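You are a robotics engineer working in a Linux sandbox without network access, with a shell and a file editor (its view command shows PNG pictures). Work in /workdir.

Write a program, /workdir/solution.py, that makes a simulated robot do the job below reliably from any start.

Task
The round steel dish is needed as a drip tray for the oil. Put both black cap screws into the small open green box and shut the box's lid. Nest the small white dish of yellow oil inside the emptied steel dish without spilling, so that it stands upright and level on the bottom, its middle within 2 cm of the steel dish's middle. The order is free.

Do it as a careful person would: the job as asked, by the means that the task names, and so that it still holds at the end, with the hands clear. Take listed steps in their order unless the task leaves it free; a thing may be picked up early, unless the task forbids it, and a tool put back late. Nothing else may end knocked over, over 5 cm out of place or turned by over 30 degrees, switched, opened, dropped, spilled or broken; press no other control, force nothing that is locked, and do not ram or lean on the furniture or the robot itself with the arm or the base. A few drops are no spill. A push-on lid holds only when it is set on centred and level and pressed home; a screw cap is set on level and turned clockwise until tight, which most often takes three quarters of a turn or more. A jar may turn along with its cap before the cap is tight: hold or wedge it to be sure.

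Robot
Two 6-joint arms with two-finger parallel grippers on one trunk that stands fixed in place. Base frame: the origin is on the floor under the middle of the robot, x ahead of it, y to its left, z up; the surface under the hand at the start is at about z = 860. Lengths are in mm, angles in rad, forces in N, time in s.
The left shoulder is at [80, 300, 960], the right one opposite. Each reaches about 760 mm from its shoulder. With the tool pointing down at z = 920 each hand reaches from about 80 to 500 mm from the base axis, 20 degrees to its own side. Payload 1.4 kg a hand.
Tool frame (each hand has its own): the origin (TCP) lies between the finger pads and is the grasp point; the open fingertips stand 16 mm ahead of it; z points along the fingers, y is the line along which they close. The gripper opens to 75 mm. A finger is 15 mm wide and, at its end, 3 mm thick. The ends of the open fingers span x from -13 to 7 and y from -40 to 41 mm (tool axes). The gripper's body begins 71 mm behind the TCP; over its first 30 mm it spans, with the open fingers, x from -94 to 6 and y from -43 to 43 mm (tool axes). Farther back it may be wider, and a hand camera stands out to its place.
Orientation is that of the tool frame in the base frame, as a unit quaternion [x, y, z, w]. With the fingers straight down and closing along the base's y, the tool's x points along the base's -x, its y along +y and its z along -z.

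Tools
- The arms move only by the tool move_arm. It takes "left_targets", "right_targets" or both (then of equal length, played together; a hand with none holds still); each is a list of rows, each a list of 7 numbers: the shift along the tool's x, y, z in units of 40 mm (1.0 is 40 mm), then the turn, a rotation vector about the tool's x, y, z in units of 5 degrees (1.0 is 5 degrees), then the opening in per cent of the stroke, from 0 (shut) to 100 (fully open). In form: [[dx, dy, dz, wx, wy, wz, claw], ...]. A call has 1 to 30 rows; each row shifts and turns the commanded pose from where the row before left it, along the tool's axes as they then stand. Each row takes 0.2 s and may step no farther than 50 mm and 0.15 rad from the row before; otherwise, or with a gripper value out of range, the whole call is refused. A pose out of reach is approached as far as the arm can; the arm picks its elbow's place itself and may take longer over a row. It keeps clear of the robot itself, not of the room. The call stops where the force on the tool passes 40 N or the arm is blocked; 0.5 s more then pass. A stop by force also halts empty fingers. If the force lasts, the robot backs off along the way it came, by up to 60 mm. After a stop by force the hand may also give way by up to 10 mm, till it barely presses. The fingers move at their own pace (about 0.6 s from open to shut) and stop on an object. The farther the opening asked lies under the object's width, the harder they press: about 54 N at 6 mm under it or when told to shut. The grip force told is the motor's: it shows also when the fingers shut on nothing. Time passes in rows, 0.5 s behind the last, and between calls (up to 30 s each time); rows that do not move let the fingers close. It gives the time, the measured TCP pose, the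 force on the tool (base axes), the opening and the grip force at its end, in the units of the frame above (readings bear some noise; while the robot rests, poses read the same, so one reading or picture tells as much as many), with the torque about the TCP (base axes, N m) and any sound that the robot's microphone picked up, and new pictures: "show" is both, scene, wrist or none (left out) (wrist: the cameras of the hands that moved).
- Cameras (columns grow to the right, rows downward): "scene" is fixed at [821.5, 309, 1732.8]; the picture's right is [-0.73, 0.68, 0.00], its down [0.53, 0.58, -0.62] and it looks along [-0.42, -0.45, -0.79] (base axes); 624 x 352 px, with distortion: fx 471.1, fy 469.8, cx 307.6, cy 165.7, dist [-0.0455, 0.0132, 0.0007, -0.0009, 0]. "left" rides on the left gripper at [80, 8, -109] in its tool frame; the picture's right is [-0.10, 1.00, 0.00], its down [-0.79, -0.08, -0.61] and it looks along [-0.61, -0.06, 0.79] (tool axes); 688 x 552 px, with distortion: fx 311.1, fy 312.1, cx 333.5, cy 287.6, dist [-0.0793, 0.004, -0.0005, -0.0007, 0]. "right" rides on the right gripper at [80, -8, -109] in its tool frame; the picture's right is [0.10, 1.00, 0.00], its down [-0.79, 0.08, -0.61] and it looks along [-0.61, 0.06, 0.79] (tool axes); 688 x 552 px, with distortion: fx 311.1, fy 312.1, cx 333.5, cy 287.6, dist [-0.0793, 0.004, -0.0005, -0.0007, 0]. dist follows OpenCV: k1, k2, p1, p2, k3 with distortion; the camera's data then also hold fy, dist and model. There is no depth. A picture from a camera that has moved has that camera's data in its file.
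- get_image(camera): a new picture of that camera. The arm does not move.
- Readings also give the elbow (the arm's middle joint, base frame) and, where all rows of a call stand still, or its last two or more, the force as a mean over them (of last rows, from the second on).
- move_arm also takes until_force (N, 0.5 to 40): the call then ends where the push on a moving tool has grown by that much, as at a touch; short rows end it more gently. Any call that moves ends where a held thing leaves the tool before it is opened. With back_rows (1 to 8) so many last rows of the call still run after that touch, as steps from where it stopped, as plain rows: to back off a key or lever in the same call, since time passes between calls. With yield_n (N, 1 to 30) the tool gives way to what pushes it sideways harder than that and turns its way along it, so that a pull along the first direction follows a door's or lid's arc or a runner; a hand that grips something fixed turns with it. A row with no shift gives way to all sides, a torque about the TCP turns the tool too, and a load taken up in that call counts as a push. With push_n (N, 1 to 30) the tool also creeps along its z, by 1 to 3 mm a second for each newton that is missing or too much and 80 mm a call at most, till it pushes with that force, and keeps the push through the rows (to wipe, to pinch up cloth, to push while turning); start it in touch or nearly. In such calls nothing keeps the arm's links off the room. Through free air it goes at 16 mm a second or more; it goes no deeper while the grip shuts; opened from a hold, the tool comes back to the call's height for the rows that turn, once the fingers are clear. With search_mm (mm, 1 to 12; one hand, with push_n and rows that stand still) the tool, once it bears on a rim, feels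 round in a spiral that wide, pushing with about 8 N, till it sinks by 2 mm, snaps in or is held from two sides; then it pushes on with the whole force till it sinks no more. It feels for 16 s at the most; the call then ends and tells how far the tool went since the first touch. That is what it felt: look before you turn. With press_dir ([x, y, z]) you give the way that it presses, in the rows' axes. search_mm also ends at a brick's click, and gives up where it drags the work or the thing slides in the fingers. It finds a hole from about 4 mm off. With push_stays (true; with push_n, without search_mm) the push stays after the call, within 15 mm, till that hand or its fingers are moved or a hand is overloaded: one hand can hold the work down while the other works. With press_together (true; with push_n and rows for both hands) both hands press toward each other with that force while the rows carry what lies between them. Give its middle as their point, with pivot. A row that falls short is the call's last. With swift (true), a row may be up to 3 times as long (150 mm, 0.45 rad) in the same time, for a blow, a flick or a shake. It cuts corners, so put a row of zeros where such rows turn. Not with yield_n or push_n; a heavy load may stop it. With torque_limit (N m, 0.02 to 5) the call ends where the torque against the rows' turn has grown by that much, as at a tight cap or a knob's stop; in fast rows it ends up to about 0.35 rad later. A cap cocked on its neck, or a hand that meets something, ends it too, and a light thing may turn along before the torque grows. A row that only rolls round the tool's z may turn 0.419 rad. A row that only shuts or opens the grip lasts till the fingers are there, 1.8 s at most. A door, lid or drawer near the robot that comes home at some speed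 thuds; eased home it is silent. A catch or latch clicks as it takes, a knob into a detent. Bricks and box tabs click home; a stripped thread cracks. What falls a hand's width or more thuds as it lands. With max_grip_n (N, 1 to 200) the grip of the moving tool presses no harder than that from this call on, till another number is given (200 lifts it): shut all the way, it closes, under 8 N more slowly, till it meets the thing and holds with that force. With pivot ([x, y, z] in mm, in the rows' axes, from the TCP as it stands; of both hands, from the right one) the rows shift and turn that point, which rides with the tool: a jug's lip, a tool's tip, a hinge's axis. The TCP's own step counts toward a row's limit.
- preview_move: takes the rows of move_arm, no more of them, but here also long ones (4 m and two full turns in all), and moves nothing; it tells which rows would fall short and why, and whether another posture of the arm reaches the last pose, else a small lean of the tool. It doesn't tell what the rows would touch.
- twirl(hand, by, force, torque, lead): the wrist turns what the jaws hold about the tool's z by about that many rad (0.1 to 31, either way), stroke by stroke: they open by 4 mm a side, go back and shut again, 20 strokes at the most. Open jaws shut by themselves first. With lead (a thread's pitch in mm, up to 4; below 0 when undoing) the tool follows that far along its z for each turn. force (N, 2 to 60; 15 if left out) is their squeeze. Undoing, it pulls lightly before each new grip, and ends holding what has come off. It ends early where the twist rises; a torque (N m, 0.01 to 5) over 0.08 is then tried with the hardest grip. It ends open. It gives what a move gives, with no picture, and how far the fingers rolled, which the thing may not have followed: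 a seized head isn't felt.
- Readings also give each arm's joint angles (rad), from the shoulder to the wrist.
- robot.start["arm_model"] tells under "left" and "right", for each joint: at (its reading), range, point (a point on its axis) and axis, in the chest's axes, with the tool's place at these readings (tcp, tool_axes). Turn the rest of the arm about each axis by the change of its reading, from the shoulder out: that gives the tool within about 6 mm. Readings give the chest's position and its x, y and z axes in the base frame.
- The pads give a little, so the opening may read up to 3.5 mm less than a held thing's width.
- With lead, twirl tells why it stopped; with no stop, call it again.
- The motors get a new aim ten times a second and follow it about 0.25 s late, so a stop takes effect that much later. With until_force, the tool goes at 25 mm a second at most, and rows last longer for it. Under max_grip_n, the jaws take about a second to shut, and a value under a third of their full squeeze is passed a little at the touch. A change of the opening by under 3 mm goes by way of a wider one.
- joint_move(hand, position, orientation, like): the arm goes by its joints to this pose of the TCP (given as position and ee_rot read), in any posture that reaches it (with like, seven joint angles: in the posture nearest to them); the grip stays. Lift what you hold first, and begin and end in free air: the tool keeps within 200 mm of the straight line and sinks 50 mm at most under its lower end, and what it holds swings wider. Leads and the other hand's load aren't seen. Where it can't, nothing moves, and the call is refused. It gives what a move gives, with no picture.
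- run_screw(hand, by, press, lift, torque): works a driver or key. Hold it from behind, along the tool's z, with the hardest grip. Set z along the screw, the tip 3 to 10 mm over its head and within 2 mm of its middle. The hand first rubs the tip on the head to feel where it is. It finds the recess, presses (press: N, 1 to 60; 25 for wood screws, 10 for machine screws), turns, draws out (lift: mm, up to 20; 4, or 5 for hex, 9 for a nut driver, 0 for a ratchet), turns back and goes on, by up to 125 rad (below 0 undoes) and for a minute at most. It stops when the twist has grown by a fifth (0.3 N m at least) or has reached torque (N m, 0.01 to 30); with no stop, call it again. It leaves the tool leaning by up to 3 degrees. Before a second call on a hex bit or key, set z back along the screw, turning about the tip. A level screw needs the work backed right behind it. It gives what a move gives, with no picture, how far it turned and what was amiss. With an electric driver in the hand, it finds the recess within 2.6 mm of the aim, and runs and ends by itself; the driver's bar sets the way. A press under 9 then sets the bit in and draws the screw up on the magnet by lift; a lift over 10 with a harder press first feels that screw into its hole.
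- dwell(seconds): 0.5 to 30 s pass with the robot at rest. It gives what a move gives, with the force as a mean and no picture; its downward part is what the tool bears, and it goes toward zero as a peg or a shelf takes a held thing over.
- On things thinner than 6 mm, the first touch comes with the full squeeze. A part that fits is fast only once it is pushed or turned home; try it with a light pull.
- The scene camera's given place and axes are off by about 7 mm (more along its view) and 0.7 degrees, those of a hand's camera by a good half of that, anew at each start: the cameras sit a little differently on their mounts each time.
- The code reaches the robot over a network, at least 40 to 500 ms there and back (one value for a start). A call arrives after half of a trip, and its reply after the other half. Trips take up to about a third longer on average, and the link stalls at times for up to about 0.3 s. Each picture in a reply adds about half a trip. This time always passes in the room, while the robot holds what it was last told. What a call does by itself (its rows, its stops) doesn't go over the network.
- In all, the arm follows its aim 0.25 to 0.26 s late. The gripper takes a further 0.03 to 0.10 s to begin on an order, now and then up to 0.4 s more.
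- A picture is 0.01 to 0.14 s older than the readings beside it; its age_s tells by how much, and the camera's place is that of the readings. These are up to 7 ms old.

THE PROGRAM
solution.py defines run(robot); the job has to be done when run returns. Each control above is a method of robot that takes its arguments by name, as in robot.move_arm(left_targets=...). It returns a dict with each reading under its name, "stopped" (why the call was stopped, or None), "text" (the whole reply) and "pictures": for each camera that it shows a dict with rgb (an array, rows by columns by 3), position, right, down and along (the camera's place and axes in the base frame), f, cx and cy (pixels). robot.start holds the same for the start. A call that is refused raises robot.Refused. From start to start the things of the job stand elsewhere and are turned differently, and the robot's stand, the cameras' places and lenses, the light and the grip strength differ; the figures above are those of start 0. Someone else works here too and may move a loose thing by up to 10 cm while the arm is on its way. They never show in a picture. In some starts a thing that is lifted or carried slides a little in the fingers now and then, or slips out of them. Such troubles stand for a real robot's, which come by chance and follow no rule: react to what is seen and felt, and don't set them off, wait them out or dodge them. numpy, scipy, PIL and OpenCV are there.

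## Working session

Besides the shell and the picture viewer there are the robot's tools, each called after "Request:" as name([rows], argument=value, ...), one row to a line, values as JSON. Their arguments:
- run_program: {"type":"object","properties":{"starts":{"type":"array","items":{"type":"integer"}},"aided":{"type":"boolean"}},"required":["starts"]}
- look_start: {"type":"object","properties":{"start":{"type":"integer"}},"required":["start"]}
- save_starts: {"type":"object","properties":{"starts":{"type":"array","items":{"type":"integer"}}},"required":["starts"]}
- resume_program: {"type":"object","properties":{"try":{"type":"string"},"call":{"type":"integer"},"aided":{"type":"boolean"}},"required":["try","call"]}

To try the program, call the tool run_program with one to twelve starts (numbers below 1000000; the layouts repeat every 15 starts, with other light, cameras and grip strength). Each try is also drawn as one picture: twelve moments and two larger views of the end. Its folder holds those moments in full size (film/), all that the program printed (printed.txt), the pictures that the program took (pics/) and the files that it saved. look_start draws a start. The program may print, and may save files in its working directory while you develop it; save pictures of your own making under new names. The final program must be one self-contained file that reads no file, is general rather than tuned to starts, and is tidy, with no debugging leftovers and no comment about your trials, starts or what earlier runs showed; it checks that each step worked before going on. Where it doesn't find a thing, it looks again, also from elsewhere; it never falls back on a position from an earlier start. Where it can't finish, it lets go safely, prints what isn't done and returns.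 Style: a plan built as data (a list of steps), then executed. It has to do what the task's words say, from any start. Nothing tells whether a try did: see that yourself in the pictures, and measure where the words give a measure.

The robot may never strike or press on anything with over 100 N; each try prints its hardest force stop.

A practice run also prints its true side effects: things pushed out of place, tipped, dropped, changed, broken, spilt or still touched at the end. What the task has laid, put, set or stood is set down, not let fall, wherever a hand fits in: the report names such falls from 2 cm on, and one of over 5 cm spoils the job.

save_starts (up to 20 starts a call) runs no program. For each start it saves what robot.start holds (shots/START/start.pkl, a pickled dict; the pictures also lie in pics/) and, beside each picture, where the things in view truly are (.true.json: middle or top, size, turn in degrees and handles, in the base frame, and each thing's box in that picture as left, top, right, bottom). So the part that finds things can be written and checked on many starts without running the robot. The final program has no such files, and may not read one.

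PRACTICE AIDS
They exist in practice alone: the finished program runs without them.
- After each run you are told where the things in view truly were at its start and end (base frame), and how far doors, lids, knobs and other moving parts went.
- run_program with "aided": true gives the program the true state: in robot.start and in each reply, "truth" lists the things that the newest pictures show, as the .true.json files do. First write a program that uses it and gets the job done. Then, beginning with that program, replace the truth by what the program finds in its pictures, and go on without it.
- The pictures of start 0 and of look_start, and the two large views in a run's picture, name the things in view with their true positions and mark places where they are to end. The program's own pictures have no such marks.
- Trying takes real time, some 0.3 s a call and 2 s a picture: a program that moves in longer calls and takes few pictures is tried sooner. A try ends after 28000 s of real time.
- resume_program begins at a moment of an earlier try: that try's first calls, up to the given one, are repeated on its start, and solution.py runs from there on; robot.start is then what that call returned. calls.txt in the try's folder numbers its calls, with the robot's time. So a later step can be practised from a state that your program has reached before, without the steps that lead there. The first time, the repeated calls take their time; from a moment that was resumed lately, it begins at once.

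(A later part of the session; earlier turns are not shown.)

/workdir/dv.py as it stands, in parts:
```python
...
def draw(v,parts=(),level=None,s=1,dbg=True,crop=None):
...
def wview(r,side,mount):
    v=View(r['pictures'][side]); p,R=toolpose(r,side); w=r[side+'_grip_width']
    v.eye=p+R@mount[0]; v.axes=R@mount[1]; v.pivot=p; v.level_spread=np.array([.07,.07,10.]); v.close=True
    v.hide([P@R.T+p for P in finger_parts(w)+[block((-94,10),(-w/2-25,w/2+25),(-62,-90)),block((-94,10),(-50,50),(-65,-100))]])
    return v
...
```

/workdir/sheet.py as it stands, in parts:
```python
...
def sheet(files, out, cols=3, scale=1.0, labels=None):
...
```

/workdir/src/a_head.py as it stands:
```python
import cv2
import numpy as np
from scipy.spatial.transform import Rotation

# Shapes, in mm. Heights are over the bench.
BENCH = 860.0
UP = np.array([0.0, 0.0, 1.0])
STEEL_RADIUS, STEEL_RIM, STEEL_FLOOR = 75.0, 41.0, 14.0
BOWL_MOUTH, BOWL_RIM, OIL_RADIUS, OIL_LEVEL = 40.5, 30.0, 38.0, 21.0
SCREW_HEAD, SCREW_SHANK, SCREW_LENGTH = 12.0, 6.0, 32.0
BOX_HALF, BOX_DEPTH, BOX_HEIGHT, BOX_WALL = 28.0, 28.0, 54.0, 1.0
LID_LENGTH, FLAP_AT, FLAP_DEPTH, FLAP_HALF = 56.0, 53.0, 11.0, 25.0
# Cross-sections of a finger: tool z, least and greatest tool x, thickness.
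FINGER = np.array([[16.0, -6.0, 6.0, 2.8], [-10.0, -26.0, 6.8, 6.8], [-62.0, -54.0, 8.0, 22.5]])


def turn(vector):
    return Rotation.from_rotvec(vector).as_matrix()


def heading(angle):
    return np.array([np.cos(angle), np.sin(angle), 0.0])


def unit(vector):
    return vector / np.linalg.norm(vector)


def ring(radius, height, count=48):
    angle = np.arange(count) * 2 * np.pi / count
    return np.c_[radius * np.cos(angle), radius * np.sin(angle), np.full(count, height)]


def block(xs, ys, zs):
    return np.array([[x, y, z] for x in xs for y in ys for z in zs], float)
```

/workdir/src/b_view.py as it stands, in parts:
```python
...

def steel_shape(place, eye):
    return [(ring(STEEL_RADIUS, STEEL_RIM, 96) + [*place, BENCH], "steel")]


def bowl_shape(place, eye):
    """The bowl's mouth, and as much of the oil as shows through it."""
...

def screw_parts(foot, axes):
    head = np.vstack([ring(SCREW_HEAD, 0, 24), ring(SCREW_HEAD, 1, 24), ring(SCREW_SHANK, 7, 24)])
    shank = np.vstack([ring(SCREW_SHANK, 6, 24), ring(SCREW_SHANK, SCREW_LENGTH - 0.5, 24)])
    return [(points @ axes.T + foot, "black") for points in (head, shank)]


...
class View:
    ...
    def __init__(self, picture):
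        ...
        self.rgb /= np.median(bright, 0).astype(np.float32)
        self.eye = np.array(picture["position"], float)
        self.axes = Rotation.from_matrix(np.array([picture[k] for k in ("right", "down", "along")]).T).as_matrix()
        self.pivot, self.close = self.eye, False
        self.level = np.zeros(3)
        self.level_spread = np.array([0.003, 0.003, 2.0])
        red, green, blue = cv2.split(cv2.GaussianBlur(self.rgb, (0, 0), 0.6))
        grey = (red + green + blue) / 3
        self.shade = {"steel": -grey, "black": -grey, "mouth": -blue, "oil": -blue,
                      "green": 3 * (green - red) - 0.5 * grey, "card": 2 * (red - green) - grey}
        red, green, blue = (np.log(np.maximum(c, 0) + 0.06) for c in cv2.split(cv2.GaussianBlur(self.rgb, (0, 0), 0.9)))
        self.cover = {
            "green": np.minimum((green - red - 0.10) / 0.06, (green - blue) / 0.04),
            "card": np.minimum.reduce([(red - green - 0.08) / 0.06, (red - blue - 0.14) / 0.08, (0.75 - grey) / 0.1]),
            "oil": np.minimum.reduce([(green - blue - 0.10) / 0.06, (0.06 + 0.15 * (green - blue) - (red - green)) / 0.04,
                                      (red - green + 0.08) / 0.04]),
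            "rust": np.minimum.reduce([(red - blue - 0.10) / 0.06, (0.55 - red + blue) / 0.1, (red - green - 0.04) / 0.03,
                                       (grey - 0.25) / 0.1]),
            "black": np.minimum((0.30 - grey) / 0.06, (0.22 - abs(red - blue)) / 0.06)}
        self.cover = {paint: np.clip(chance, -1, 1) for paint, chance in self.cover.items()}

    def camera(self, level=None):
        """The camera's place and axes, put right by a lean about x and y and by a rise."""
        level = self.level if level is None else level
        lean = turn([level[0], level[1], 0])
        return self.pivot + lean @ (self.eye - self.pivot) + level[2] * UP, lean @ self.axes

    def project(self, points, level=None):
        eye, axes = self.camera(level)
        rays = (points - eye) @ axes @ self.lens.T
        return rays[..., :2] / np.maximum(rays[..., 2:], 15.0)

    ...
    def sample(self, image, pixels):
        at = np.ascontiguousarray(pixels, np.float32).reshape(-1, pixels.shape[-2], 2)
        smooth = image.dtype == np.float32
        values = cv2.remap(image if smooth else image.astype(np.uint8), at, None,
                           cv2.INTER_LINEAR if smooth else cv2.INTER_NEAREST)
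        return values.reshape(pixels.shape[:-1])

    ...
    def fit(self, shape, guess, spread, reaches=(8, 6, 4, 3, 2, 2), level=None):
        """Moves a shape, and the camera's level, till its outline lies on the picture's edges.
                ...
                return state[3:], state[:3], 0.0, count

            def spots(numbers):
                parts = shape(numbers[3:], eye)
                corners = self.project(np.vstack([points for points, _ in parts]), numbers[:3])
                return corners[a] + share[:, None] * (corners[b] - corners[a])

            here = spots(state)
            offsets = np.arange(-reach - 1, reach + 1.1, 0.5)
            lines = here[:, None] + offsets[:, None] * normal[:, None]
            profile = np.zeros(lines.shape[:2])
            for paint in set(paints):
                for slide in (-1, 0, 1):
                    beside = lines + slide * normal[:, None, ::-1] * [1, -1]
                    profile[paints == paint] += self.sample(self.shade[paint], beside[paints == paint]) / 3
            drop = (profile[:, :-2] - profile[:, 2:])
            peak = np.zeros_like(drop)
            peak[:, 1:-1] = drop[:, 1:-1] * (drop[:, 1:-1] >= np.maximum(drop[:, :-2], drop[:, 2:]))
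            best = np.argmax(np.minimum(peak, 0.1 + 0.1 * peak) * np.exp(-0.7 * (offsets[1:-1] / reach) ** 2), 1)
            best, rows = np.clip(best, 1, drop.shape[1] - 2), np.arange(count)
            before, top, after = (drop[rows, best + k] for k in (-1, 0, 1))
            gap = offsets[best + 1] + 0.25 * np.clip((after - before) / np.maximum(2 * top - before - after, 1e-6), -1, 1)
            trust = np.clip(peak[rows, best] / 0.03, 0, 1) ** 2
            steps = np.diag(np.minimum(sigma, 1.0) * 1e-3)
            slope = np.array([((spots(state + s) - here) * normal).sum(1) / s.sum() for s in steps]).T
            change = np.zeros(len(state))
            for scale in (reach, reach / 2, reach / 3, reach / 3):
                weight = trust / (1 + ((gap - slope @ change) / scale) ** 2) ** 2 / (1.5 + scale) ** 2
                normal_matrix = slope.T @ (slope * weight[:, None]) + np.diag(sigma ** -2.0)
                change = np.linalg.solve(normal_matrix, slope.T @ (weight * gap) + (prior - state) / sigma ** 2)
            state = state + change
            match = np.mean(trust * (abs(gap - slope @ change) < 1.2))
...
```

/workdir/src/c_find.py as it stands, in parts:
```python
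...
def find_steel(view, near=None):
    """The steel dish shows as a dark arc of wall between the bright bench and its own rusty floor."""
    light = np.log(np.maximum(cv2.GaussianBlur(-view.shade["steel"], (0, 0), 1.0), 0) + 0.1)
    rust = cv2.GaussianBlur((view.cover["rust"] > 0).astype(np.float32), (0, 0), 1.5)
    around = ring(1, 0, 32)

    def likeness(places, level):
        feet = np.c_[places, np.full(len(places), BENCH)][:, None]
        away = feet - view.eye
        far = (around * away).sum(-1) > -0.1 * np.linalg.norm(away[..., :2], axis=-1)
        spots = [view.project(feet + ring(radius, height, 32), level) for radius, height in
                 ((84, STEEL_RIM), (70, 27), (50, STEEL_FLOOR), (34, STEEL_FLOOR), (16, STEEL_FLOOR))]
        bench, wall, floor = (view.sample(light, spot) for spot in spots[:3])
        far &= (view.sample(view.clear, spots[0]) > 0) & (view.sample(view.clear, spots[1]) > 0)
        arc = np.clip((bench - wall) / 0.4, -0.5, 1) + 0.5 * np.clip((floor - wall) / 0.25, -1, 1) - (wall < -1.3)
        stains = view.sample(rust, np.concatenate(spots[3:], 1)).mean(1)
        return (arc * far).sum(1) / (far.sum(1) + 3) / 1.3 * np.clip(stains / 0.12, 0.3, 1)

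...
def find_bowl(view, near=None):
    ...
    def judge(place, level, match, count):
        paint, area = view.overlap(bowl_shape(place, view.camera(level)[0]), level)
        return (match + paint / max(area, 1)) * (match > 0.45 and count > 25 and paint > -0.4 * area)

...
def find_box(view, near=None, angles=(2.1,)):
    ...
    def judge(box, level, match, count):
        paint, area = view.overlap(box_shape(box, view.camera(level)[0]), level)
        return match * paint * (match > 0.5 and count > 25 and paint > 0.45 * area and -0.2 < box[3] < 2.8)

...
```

View /workdir/pics/a.png

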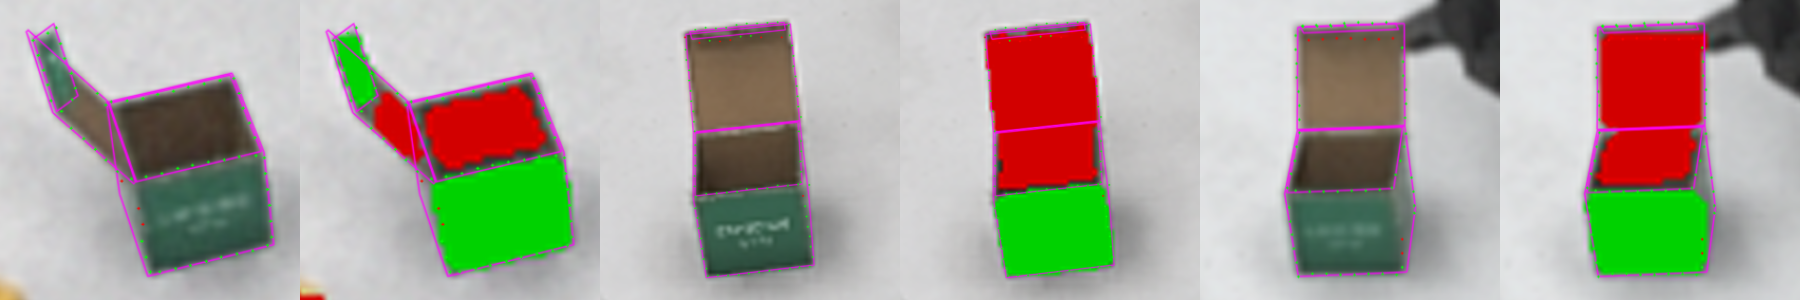

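```bash
cd /workdir; sed -i 's/paint > 0.45 \* area/paint > 0.25 * area/' src/c_find.py; cat > t7.py <<'E'
from dv import *
import time
D=pickle.load(open('fits.pkl','rb')); rng=np.random.default_rng(0)
ims=[];lab=[]
for st,tag,side,r,M,x0,l0,T in D:
    v=wview(r,side,M); k=tag.split()[0]
    near=x0.copy(); near[:2]+=rng.normal(0,30,2); t=time.time()
    f,shape={'box':(find_box,box_shape),'dish':(find_steel,steel_shape),'oil':(find_bowl,bowl_shape)}[k]
    x=f(v,near)
    if x is None or np.linalg.norm(x-x0)>1.5 or abs(v.level[2]-l0[2])>1.5:
        print(st,tag,side,None if x is None else (x-x0,np.degrees(v.level[:2]),v.level[2].round(1),np.degrees(l0[:2]),l0[2].round(1),round(v.match,2)),round(time.time()-t,1))
        ims.append(cv2.resize(draw(v,shape(x,v.camera()[0]) if x is not None else []),None,fx=.5,fy=.5,interpolation=cv2.INTER_AREA)); lab.append(f'{st} {tag} {side}')
print(len(ims),len(D))
sheet(ims[:20],'pics/a.png',4,1,lab)
E
python t7.py
```

```text
1 box 17 right (array([ 0.32, -0.09,  6.29,  0.01]), array([-2.5 ,  3.18]), np.float64(-2.8), array([-2.46,  3.33]), np.float64(-2.8), np.float64(0.81)) 0.6
1 dish 29 right (array([19.57, 29.74]), array([1.54, 1.23]), np.float64(0.1), array([-4.14,  2.07]), np.float64(-4.6), np.float64(0.57)) 0.4
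1 dish 39 right None 0.4
1 dish 32 right (array([4.81, 2.75]), array([-3.85,  1.96]), np.float64(-7.5), array([-5.12,  4.06]), np.float64(-1.2), np.float64(0.98)) 0.4
1 oil 20 left (array([-6.34, -6.45]), array([-1.13,  1.88]), np.float64(12.6), array([ 1.89, -2.34]), np.float64(10.8), np.float64(0.68)) 0.0
1 oil 20 left (array([-5.76, -3.55]), array([-2.01,  1.89]), np.float64(8.3), array([ 1.08, -0.93]), np.float64(9.4), np.float64(0.74)) 0.0
2 box 27 right (array([10.75,  6.09,  0.02,  0.  ]), array([-1.41, -6.75]), np.float64(20.8), array([-3.48,  0.42]), np.float64(1.0), np.float64(0.86)) 0.1
2 oil 20 left (array([-4.61, -5.47]), array([-0.5 ,  2.14]), np.float64(10.1), array([ 0.45, -0.92]), np.float64(3.5), np.float64(0.7)) 0.0
3 dish 30 right (array([0.35, 0.67]), array([-1.04, -0.07]), np.float64(6.0), array([ 0.25, -0.63]), np.float64(2.4), np.float64(0.73)) 0.4
3 dish 22 right (array([1.58, 1.15]), array([-0.74, -1.98]), np.float64(5.9), array([ 0.64, -0.89]), np.float64(1.4), np.float64(0.78)) 0.4
3 oil 20 left (array([-2.75,  1.17]), array([3.29, 2.9 ]), np.float64(-1.2), array([2.84, 0.66]), np.float64(-2.9), np.float64(0.95)) 0.1
3 dish 20 left (array([ 8.69, -4.94]), array([ 5.72, -2.38]), np.float64(-3.8), array([5.01, 0.94]), np.float64(-7.5), np.float64(0.68)) 0.5
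3 dish 20 left (array([ 2.76, -3.57]), array([3.56, 3.78]), np.float64(-2.1), array([4.23, 1.51]), np.float64(-10.3), np.float64(0.64)) 0.4
4 box 53 right (array([27.1 , 11.03,  0.02, -0.03]), array([-0.03,  1.43]), np.float64(-9.2), array([-1.32,  5.27]), np.float64(-12.6), np.float64(0.93)) 0.1
4 dish 33 right (array([2.33, 9.74]), array([0.51, 2.57]), np.float64(-2.8), array([-1.42,  1.79]), np.float64(-5.0), np.float64(0.6)) 0.4
4 dish 45 right (array([-1.78,  0.27]), array([-1.84,  2.01]), np.float64(-9.1), array([-3.05,  0.83]), np.float64(-6.7), np.float64(0.91)) 0.3
4 dish 37 right None 0.3
4 oil 20 left (array([ 4.05, -0.5 ]), array([-1.04, -4.98]), np.float64(17.7), array([-3.35, -4.68]), np.float64(11.8), np.float64(0.84)) 0.0
4 dish 22 left None 0.5
5 dish 32 right (array([ 5.04, -0.08]), array([0.76, 0.73]), np.float64(-1.9), array([1.57, 0.56]), np.float64(-4.8), np.float64(0.61)) 0.4
5 oil 20 left (array([ 6.96, -7.84]), array([-1.78, -3.21]), np.float64(13.3), array([0.38, 0.78]), np.float64(3.5), np.float64(0.59)) 0.0
5 oil 20 left (array([-4.06,  2.13]), array([0.32, 1.08]), np.float64(1.7), array([ 2.16, -0.27]), np.float64(6.3), np.float64(0.94)) 0.0
6 box 51 right (array([-2.19,  0.42,  6.28, -0.02]), array([-0.53, -1.3 ]), np.float64(7.4), array([-0.78, -2.54]), np.float64(7.9), np.float64(0.78)) 0.6
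6 oil 20 left (array([-7.67,  8.12]), array([0.85, 0.48]), np.float64(-5.4), array([ 0.3 , -2.18]), np.float64(11.1), np.float64(0.88)) 0.0
6 oil 20 left (array([-3.62,  1.75]), array([2.53, 2.78]), np.float64(-3.9), array([3.96, 1.72]), np.float64(0.3), np.float64(0.94)) 0.0
6 dish 26 left (array([ -5.01, -27.34]), array([ 3.34, -2.68]), np.float64(-3.6), array([-0.14,  1.21]), np.float64(0.4), np.float64(0.61)) 0.4
6 dish 26 left (array([ 0.86, -2.49]), array([4.14, 4.47]), np.float64(-0.0), array([2.39, 0.51]), np.float64(-8.6), np.float64(0.63)) 0.4
7 oil 20 left (array([-2.76,  2.42]), array([2.09, 1.66]), np.float64(-1.7), array([ 0.78, -0.02]), np.float64(-3.5), np.float64(0.98)) 0.0
7 oil 20 left (array([-0.28,  4.24]), array([2.18, 1.55]), np.float64(-2.5), array([3.06, 1.49]), np.float64(4.2), np.float64(0.93)) 0.0
7 dish 26 left (array([ 9.37, -4.23]), array([ 4.74, -2.02]), np.float64(-0.1), array([3.23, 1.17]), np.float64(-5.8), np.float64(0.65)) 0.4
7 dish 26 left (array([ 0.71, -1.44]), array([4.89, 3.08]), np.float64(2.4), array([ 2.39, -0.69]), np.float64(-7.2), np.float64(0.63)) 0.4
8 box 24 right (array([-1.3 , -1.  ,  0.01, -0.04]), array([-2.19, -1.57]), np.float64(3.8), array([-1.81, -1.96]), np.float64(3.8), np.float64(0.84)) 0.1
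8 dish 39 right (array([-7.06, -1.31]), array([-1.56, -0.09]), np.float64(2.0), array([-1.33, -1.97]), np.float64(2.4), np.float64(0.68)) 0.4
8 dish 28 left None 0.4
9 box 45 right (array([-10.85,  -0.62,  -0.01,   0.05]), array([0.16, 4.87]), np.float64(-12.5), array([ 0.2 , -0.12]), np.float64(1.3), np.float64(0.98)) 0.1
9 box 57 right (array([10.66,  2.85,  6.19, -0.07]), array([ 1.03, -0.71]), np.float64(-1.9), array([-0.72,  1.29]), np.float64(-3.0), np.float64(0.65)) 0.6
9 dish 25 right None 0.4
9 dish 28 right None 0.4
9 oil 22 left (array([ 6.54, -5.69]), array([ 0.91, -2.23]), np.float64(3.7), array([2.59, 2.8 ]), np.float64(-2.7), np.float64(0.53)) 0.0
9 oil 20 left (array([-2.87,  7.47]), array([2.54, 2.81]), np.float64(-3.6), array([1.12, 1.78]), np.float64(12.6), np.float64(0.95)) 0.0
9 dish 34 left (array([ 9.25, -3.63]), array([ 4.95, -1.2 ]), np.float64(-3.9), array([3.55, 1.57]), np.float64(-8.5), np.float64(0.7)) 0.4
9 dish 34 left None 0.4
12 dish 61 right (array([13.23,  4.13]), array([ 0.72, -1.87]), np.float64(5.7), array([ 0.83, -0.37]), np.float64(0.5), np.float64(0.61)) 0.4
12 dish 52 right (array([1.21, 0.26]), array([ 1.73, -1.33]), np.float64(4.0), array([2.54, 0.24]), np.float64(2.1), np.float64(0.73)) 0.4
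12 oil 21 left (array([ 0.64, -0.66]), array([0.63, 4.77]), np.float64(2.8), array([3.55, 5.72]), np.float64(10.9), np.float64(0.56)) 0.0
12 dish 27 left None 0.4
12 dish 27 left (array([ 14.29, -15.74]), array([-4.21,  0.78]), np.float64(-1.5), array([-3.08, -6.66]), np.float64(5.0), np.float64(0.55)) 0.4
47 100
```

View /workdir/pics/a.png

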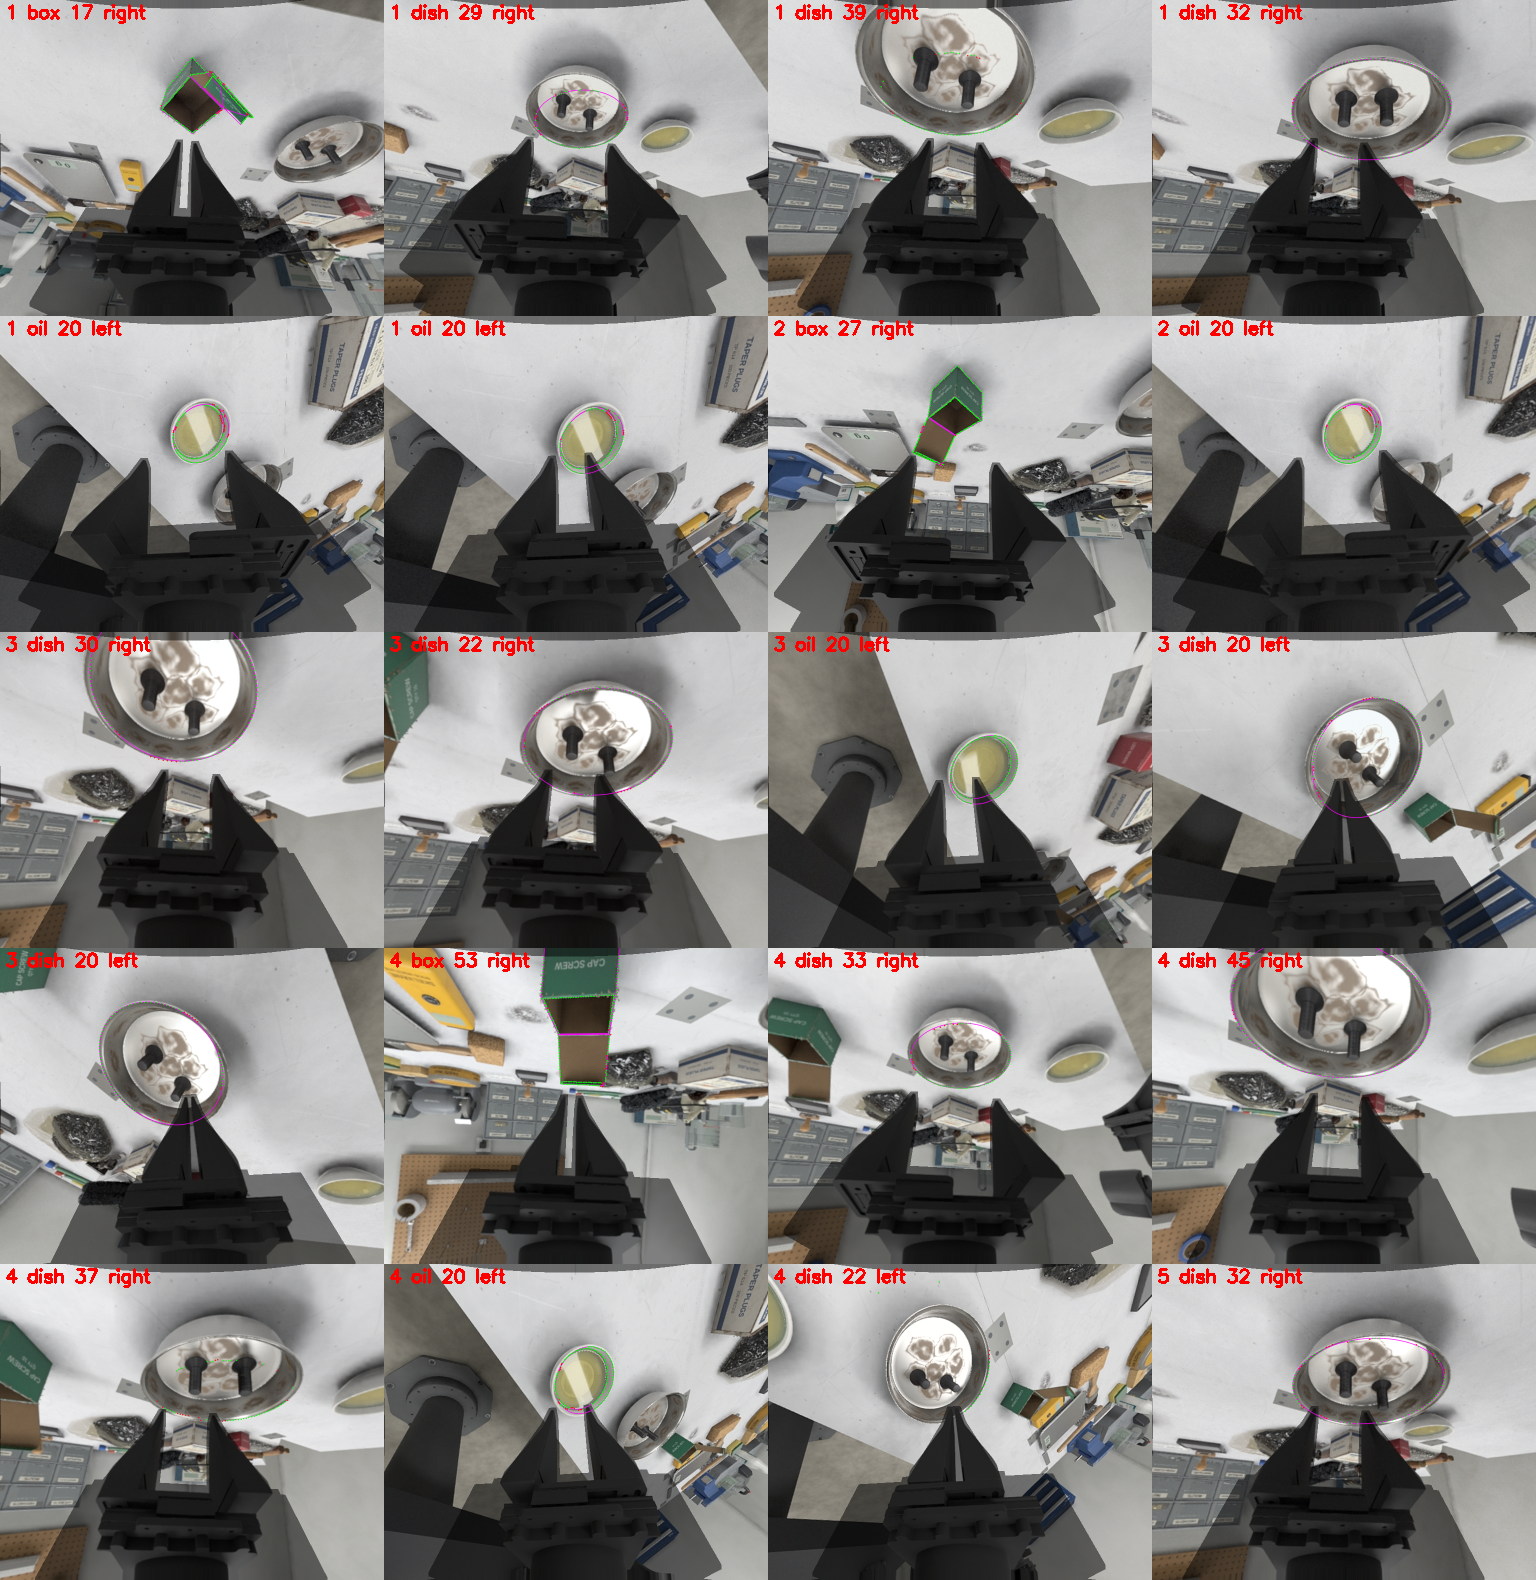

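```bash
cd /workdir; cat > t6.py <<'E'
from dv import *
D=pickle.load(open('fits.pkl','rb'))
ims=[]
for k,(st,tag,side,r,M,x0,l0,T) in enumerate(D):
    if (st,tag) in ((1,'dish 32'),(3,'dish 22'),(5,'dish 32'),(4,'dish 22'),(8,'dish 28'),(9,'dish 25')):
        v=wview(r,side,M); u=v.project(steel_shape(x0,None)[0][0],l0); c=(u.min(0)+u.max(0))/2
        im=draw(v,s=2); ims.append(cv2.getRectSubPix(im,(680,500),(float(2*c[0]),float(2*c[1]))))
sheet(ims[:6],'pics/a.png',2,1)
E
python t6.py
```

```text
(no output)
```

View /workdir/pics/a.png

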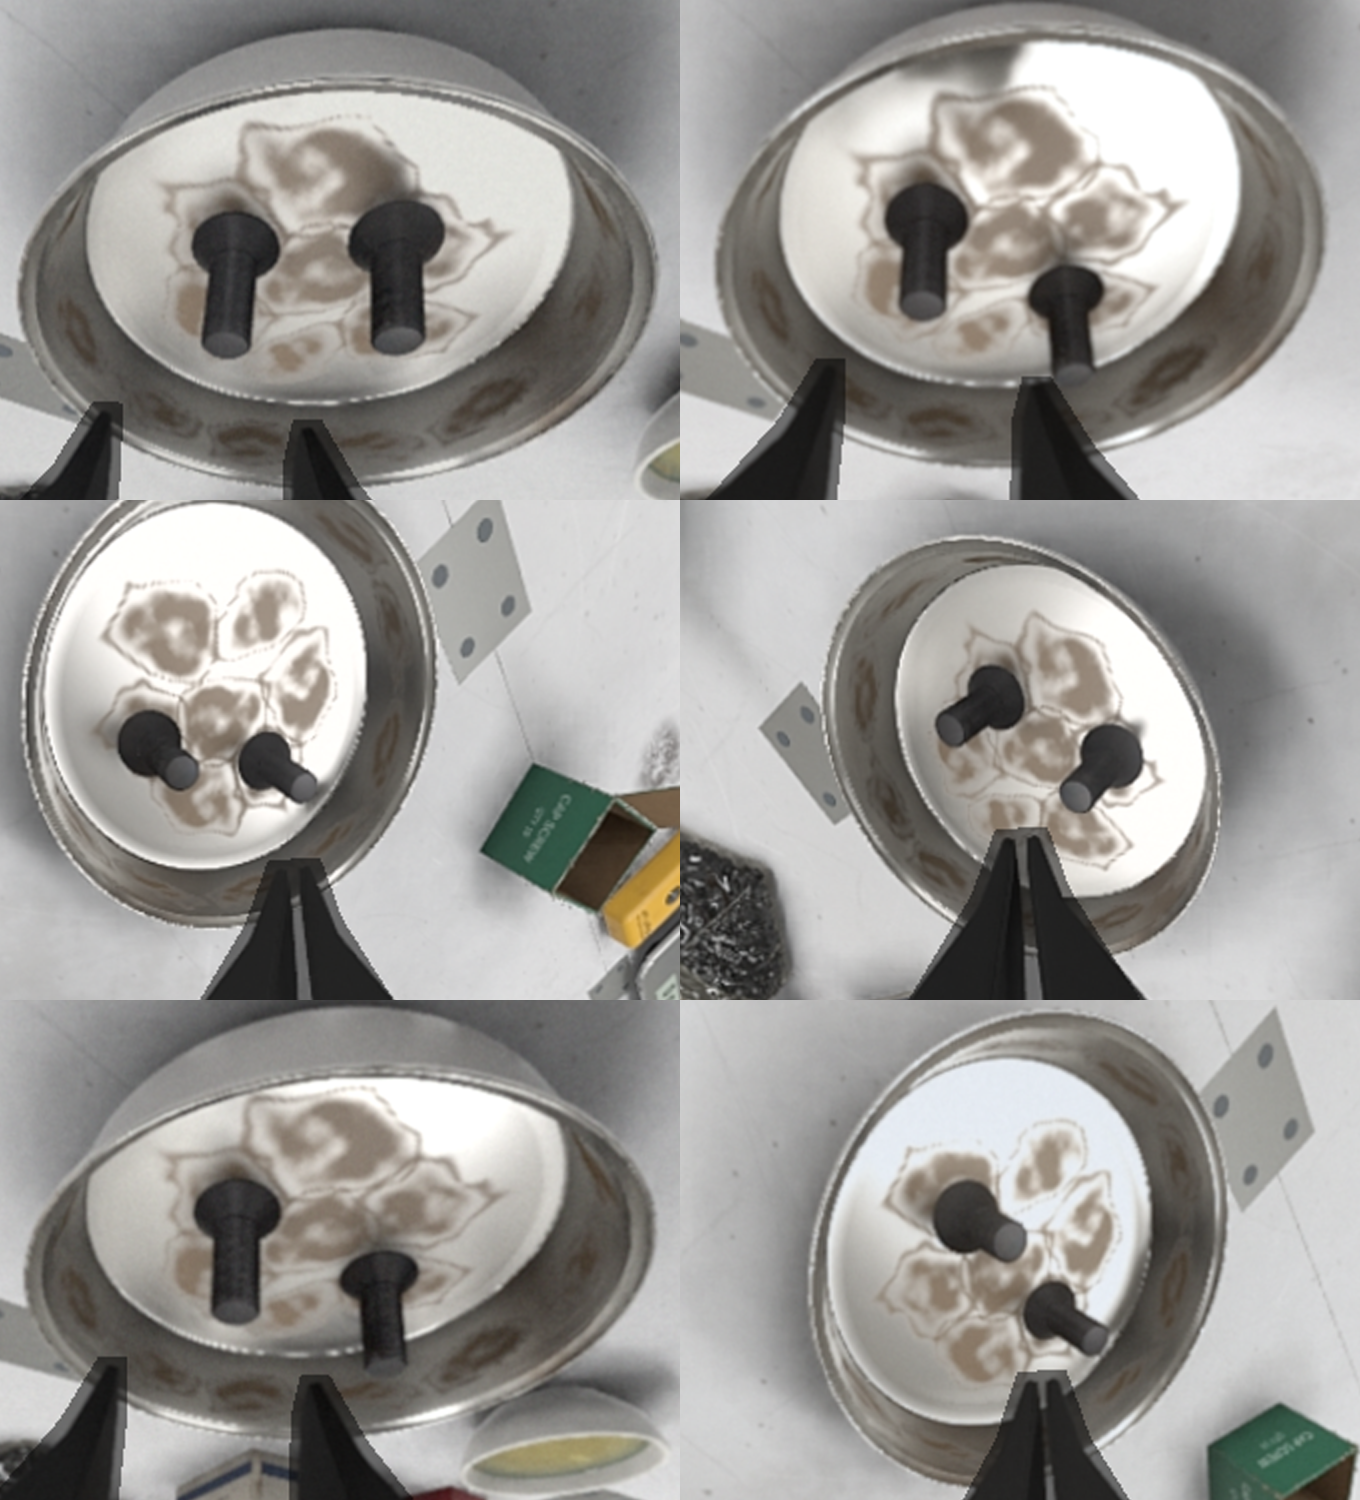

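```bash
cd /workdir; cat > t6.py <<'E'
from dv import *
D=pickle.load(open('fits.pkl','rb'))
ims=[];n=0
for k,(st,tag,side,r,M,x0,l0,T) in enumerate(D):
    if tag.startswith('oil'):
        n+=1
        if n not in (1,2,4,6,8,9,10,11,14,16,17,20): continue
        v=wview(r,side,M); u=v.project(bowl_shape(x0,v.eye)[0][0],l0); c=(u.min(0)+u.max(0))/2
        cut=lambda im: cv2.resize(cv2.getRectSubPix(im,(190,190),(float(c[0]),float(c[1]))),(380,380),interpolation=cv2.INTER_CUBIC)
        ims.append(cut(draw(v)))
        y=(v.rgb[...,0]+v.rgb[...,1])/2-v.rgb[...,2]
        ims.append(cut(cv2.cvtColor(np.clip(50+y*600,0,255).astype(np.uint8),cv2.COLOR_GRAY2BGR)))
sheet(ims,'pics/a.png',6,.8)
E
python t6.py
```

```text
(no output)
```

View /workdir/pics/a.png

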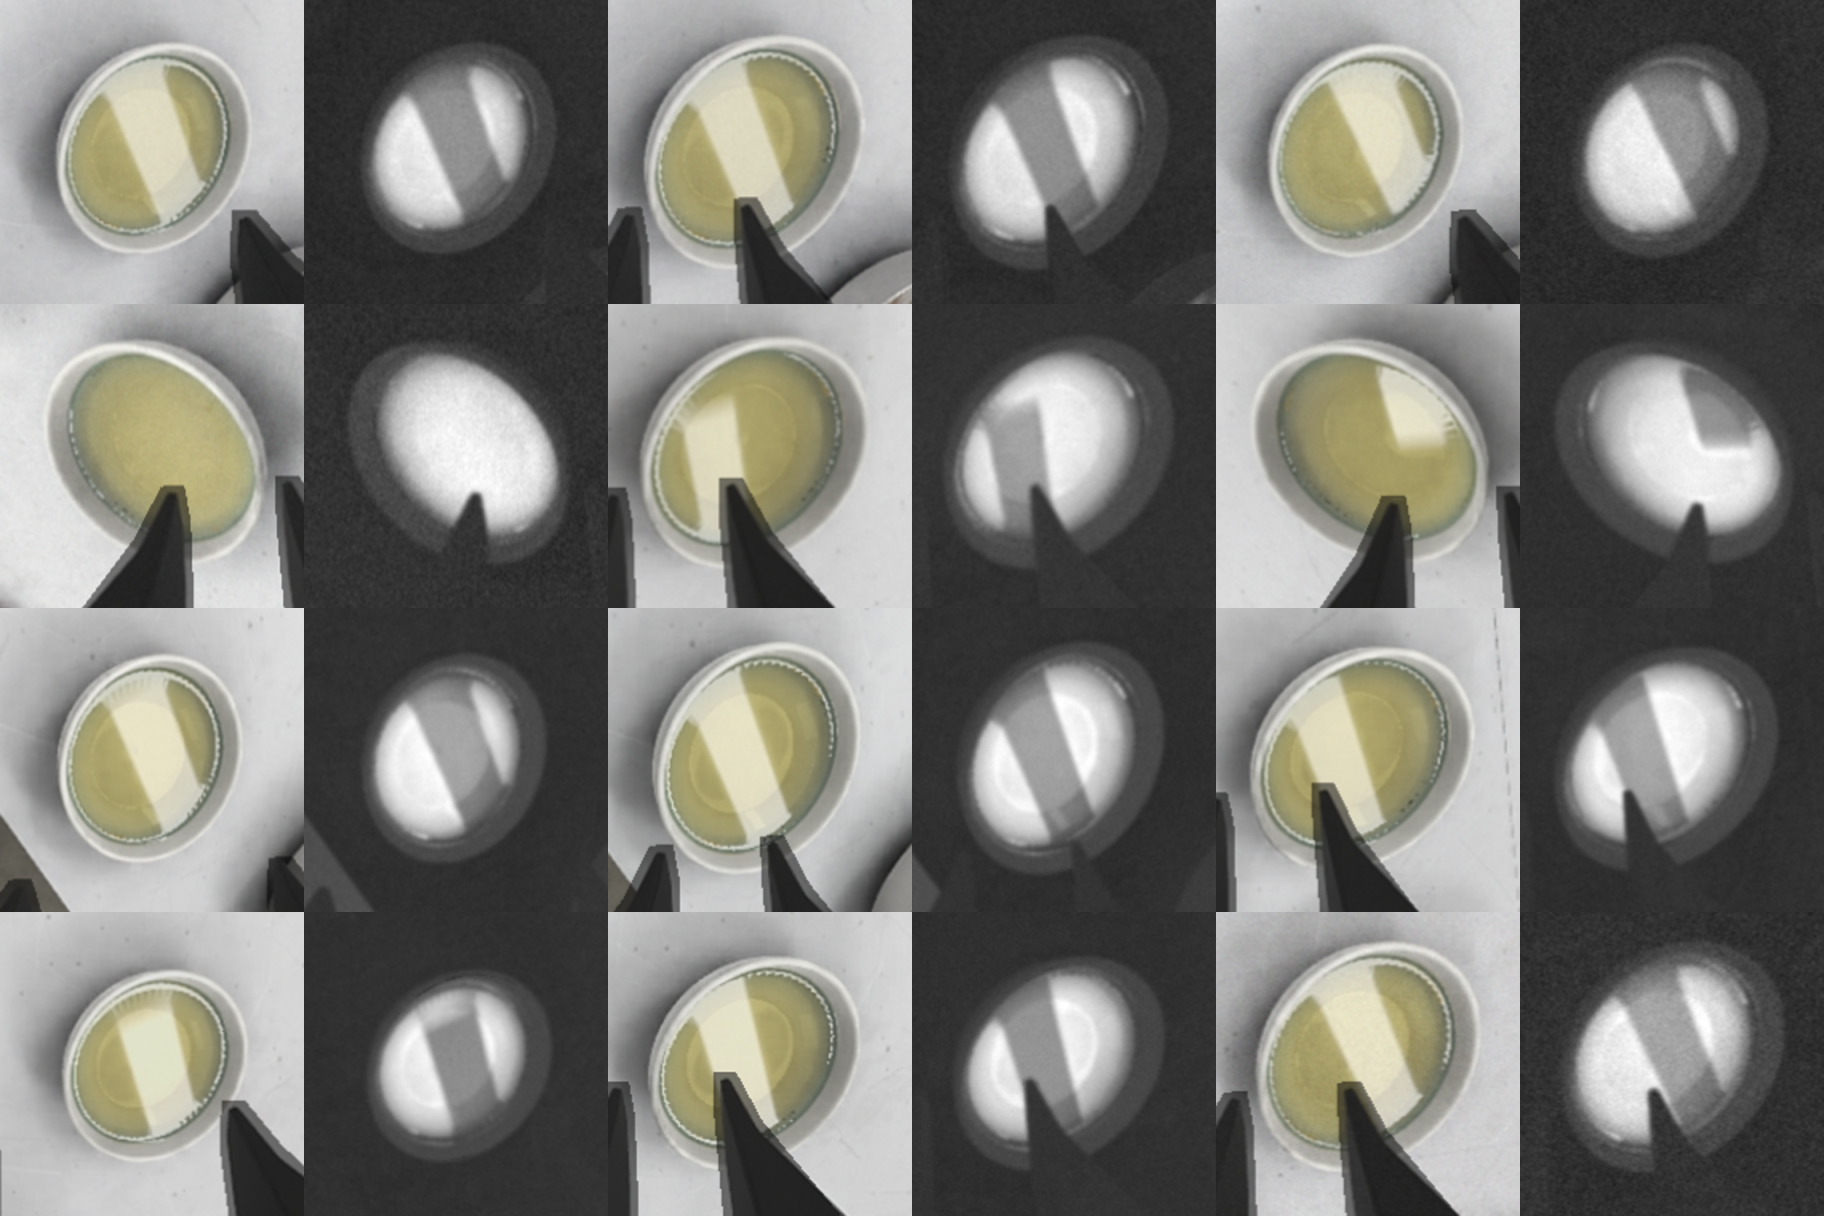

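```bash
cd /workdir; python - <<'E'
s=open('src/a_head.py').read()
s=s.replace('''from scipy.spatial''','''from scipy.ndimage import gaussian_filter1d
from scipy.spatial''')
s=s.replace('''STEEL_RADIUS, STEEL_RIM, STEEL_FLOOR = 75.0, 41.0, 14.0
BOWL_MOUTH, BOWL_RIM, OIL_RADIUS, OIL_LEVEL = 40.5, 30.0, 38.0, 21.0
''','''STEEL_FLOOR, OIL_LEVEL = 14.0, 21.0
# Circles, as radius and height.
STEEL_RIM, STEEL_MOUTH, STEEL_FLOOR_EDGE = [75.0, 41.0], [72.5, 42.0], [60.0, 16.0]
BOWL_WALL = [[42.5, 29.0], [38.0, 15.0], [31.0, 6.0]]
BOWL_MOUTH, OIL_EDGE = [40.5, 30.0], [34.0, OIL_LEVEL]
''')
open('src/a_head.py','w').write(s)
s=open('src/b_view.py').read()
a=s.index('def steel_shape'); b=s.index('def screw_parts')
s=s[:a]+'''def seen_through(mouth, disc, eye):
    """The outline of as much of a disc as shows from the eye through the round mouth above it."""
    points = ring(*disc, 72)
    through = points + (eye - points) * (mouth[1] - disc[1]) / max(eye[2] - disc[1], mouth[1] - disc[1] + 3)
    out = np.hypot(through[:, 0], through[:, 1]) / mouth[0]
    points[out > 1] = np.c_[through[:, :2] / out[:, None], np.full(len(out), mouth[1])][out > 1]
    return points


def steel_shape(place, eye):
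    foot = np.array([*place[:2], BENCH])
    return [(ring(*STEEL_RIM, 96) + foot, "wall"),
            (seen_through(STEEL_MOUTH, STEEL_FLOOR_EDGE, eye - foot) + foot, "shine")]


def bowl_shape(place, eye):
    foot = np.array([*place[:2], BENCH])
    return [(np.vstack([ring(*circle, 72) for circle in BOWL_WALL]) + foot, "glaze"),
            (ring(*BOWL_MOUTH, 72) + foot, "mouth")]


'''+s[b:]
s=s.replace('''        self.shade = {"steel": -grey, "black": -grey, "mouth": -blue, "oil": -blue,
''','''        yellow = cv2.GaussianBlur((red + green) / 2 - blue, (0, 0), 0.6)
        self.grey = grey
        self.shade = {"wall": -grey, "shine": grey, "black": -grey, "mouth": -grey, "glaze": 3 * np.clip(yellow, -0.02, 0.08),
''')
s=s.replace('''            "rust": np.min''','''            "glaze": np.minimum((yellow - 0.03) / 0.02, (grey - 0.45) / 0.1),
            "wall": np.minimum((0.6 - grey) / 0.1, (grey - 0.18) / 0.08),
            "rust": np.min''')
s=s.replace('''        self.cover = {paint: np.clip(chance, -1, 1) for paint, chance in self.cover.items()}
''','''        self.cover["mouth"] = self.cover["glaze"]
        self.cover = {paint: np.clip(chance, -1, 1) for paint, chance in self.cover.items()}
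''')
a=s.index("            offsets = np.arange(-reach - 1"); b=s.index("            steps = np.diag(")
s=s[:a]+'''            blur = max(reach / 4, 0.5)
            offsets = np.arange(-reach - 2 * blur, reach + 2 * blur + 0.1, 0.5)
            lines = here[:, None] + offsets[:, None] * normal[:, None]
            profile = np.zeros(lines.shape[:2])
            for paint in set(paints):
                for slide in (-1, 0, 1):
                    beside = lines + slide * normal[:, None, ::-1] * [1, -1]
                    profile[paints == paint] += self.sample(self.shade[paint], beside[paints == paint]) / 3
            drop = -5 * np.hypot(blur, 1.1) * gaussian_filter1d(profile, 2 * blur, order=1, mode="nearest")
            peak = np.zeros_like(drop)
            peak[:, 1:-1] = drop[:, 1:-1] * (drop[:, 1:-1] >= np.maximum(drop[:, :-2], drop[:, 2:]))
            peak *= self.sample(self.clear, lines) * (abs(offsets) <= reach + 0.5)
            best = np.argmax(np.minimum(peak, 0.2 + 0.2 * peak) * np.exp(-0.7 * (offsets / reach) ** 2), 1)
            best, rows = np.clip(best, 1, len(offsets) - 2), np.arange(count)
            before, top, after = (drop[rows, best + k] for k in (-1, 0, 1))
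            gap = offsets[best] + 0.25 * np.clip((after - before) / np.maximum(2 * top - before - after, 1e-6), -1, 1)
            trust = np.clip(peak[rows, best] / 0.08, 0, 1) ** 2
'''+s[b:]
open('src/b_view.py','w').write(s)
s=open('src/c_find.py').read()
s=s.replace('-view.shade["steel"]','view.grey').replace('(84, STEEL_RIM)','(84, STEEL_RIM[1])')
s=s.replace('''        return (match + paint / max(area, 1)) * (match > 0.45 and count > 25 and paint > -0.4 * area)''','''        return (match + paint / max(area, 1)) * (match > 0.4 and count > 25 and paint > 0.3 * area)''')
open('src/c_find.py','w').write(s)
E
cat > t8.py <<'E'
from dv import *
import dv,sys
D=pickle.load(open('fits.pkl','rb'))
kind=sys.argv[1]
shape={'dish':steel_shape,'oil':bowl_shape,'box':box_shape}[kind]
V=[]
for st,tag,side,r,M,x0,l0,T in D:
    if tag.startswith(kind):
        v=wview(r,side,M); 
        x,l,m,n=v.fit(shape,x0,[30,30,.3,.3][:len(x0)],(16,12,8,6,4,3,2,2),level=l0)
        V.append([v,x,l,m,f'{st} {tag}'])
print([round(e[3],2) for e in V])
sheet([draw(v,shape(x,v.camera(l)[0]),l,2,crop=300) for v,x,l,m,_ in V[:24]],'pics/a.png',6,1,[e[4]+f' {e[3]:.2f}' for e in V])
E
python t8.py dish; cp pics/a.png pics/b.png;  python t8.py oil
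```

```text
[np.float64(0.61), np.float64(0.65), np.float64(0.55), np.float64(0.54), np.float64(0.56), np.float64(0.62), np.float64(0.73), np.float64(0.52), np.float64(0.62), np.float64(0.56), np.float64(0.55), np.float64(0.69), np.float64(0.63), np.float64(0.39), np.float64(0.6), np.float64(0.6), np.float64(0.51), np.float64(0.4), np.float64(0.13), np.float64(0.58), np.float64(0.64), np.float64(0.64), np.float64(0.52), np.float64(0.61), np.float64(0.66), np.float64(0.68), np.float64(0.66), np.float64(0.63), np.float64(0.16), np.float64(0.69), np.float64(0.66), np.float64(0.66), np.float64(0.64), np.float64(0.45), np.float64(0.67), np.float64(0.6), np.float64(0.7), np.float64(0.56), np.float64(0.52), np.float64(0.53), np.float64(0.67), np.float64(0.66), np.float64(0.66), np.float64(0.41), np.float64(0.68), np.float64(0.58), np.float64(0.53), np.float64(0.49), np.float64(0.61), np.float64(0.37)]
[np.float64(0.71), np.float64(0.72), np.float64(0.75), np.float64(0.68), np.float64(0.63), np.float64(0.78), np.float64(0.65), np.float64(0.59), np.float64(0.74), np.float64(0.91), np.float64(0.66), np.float64(0.81), np.float64(0.9), np.float64(0.61), np.float64(0.78), np.float64(0.59), np.float64(0.68), np.float64(0.78), np.float64(0.69), np.float64(0.74), np.float64(0.72), np.float64(0.52), np.float64(0.62), np.float64(0.65), np.float64(0.81), np.float64(0.77), np.float64(0.73), np.float64(0.89), np.float64(0.75), np.float64(0.77)]
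```

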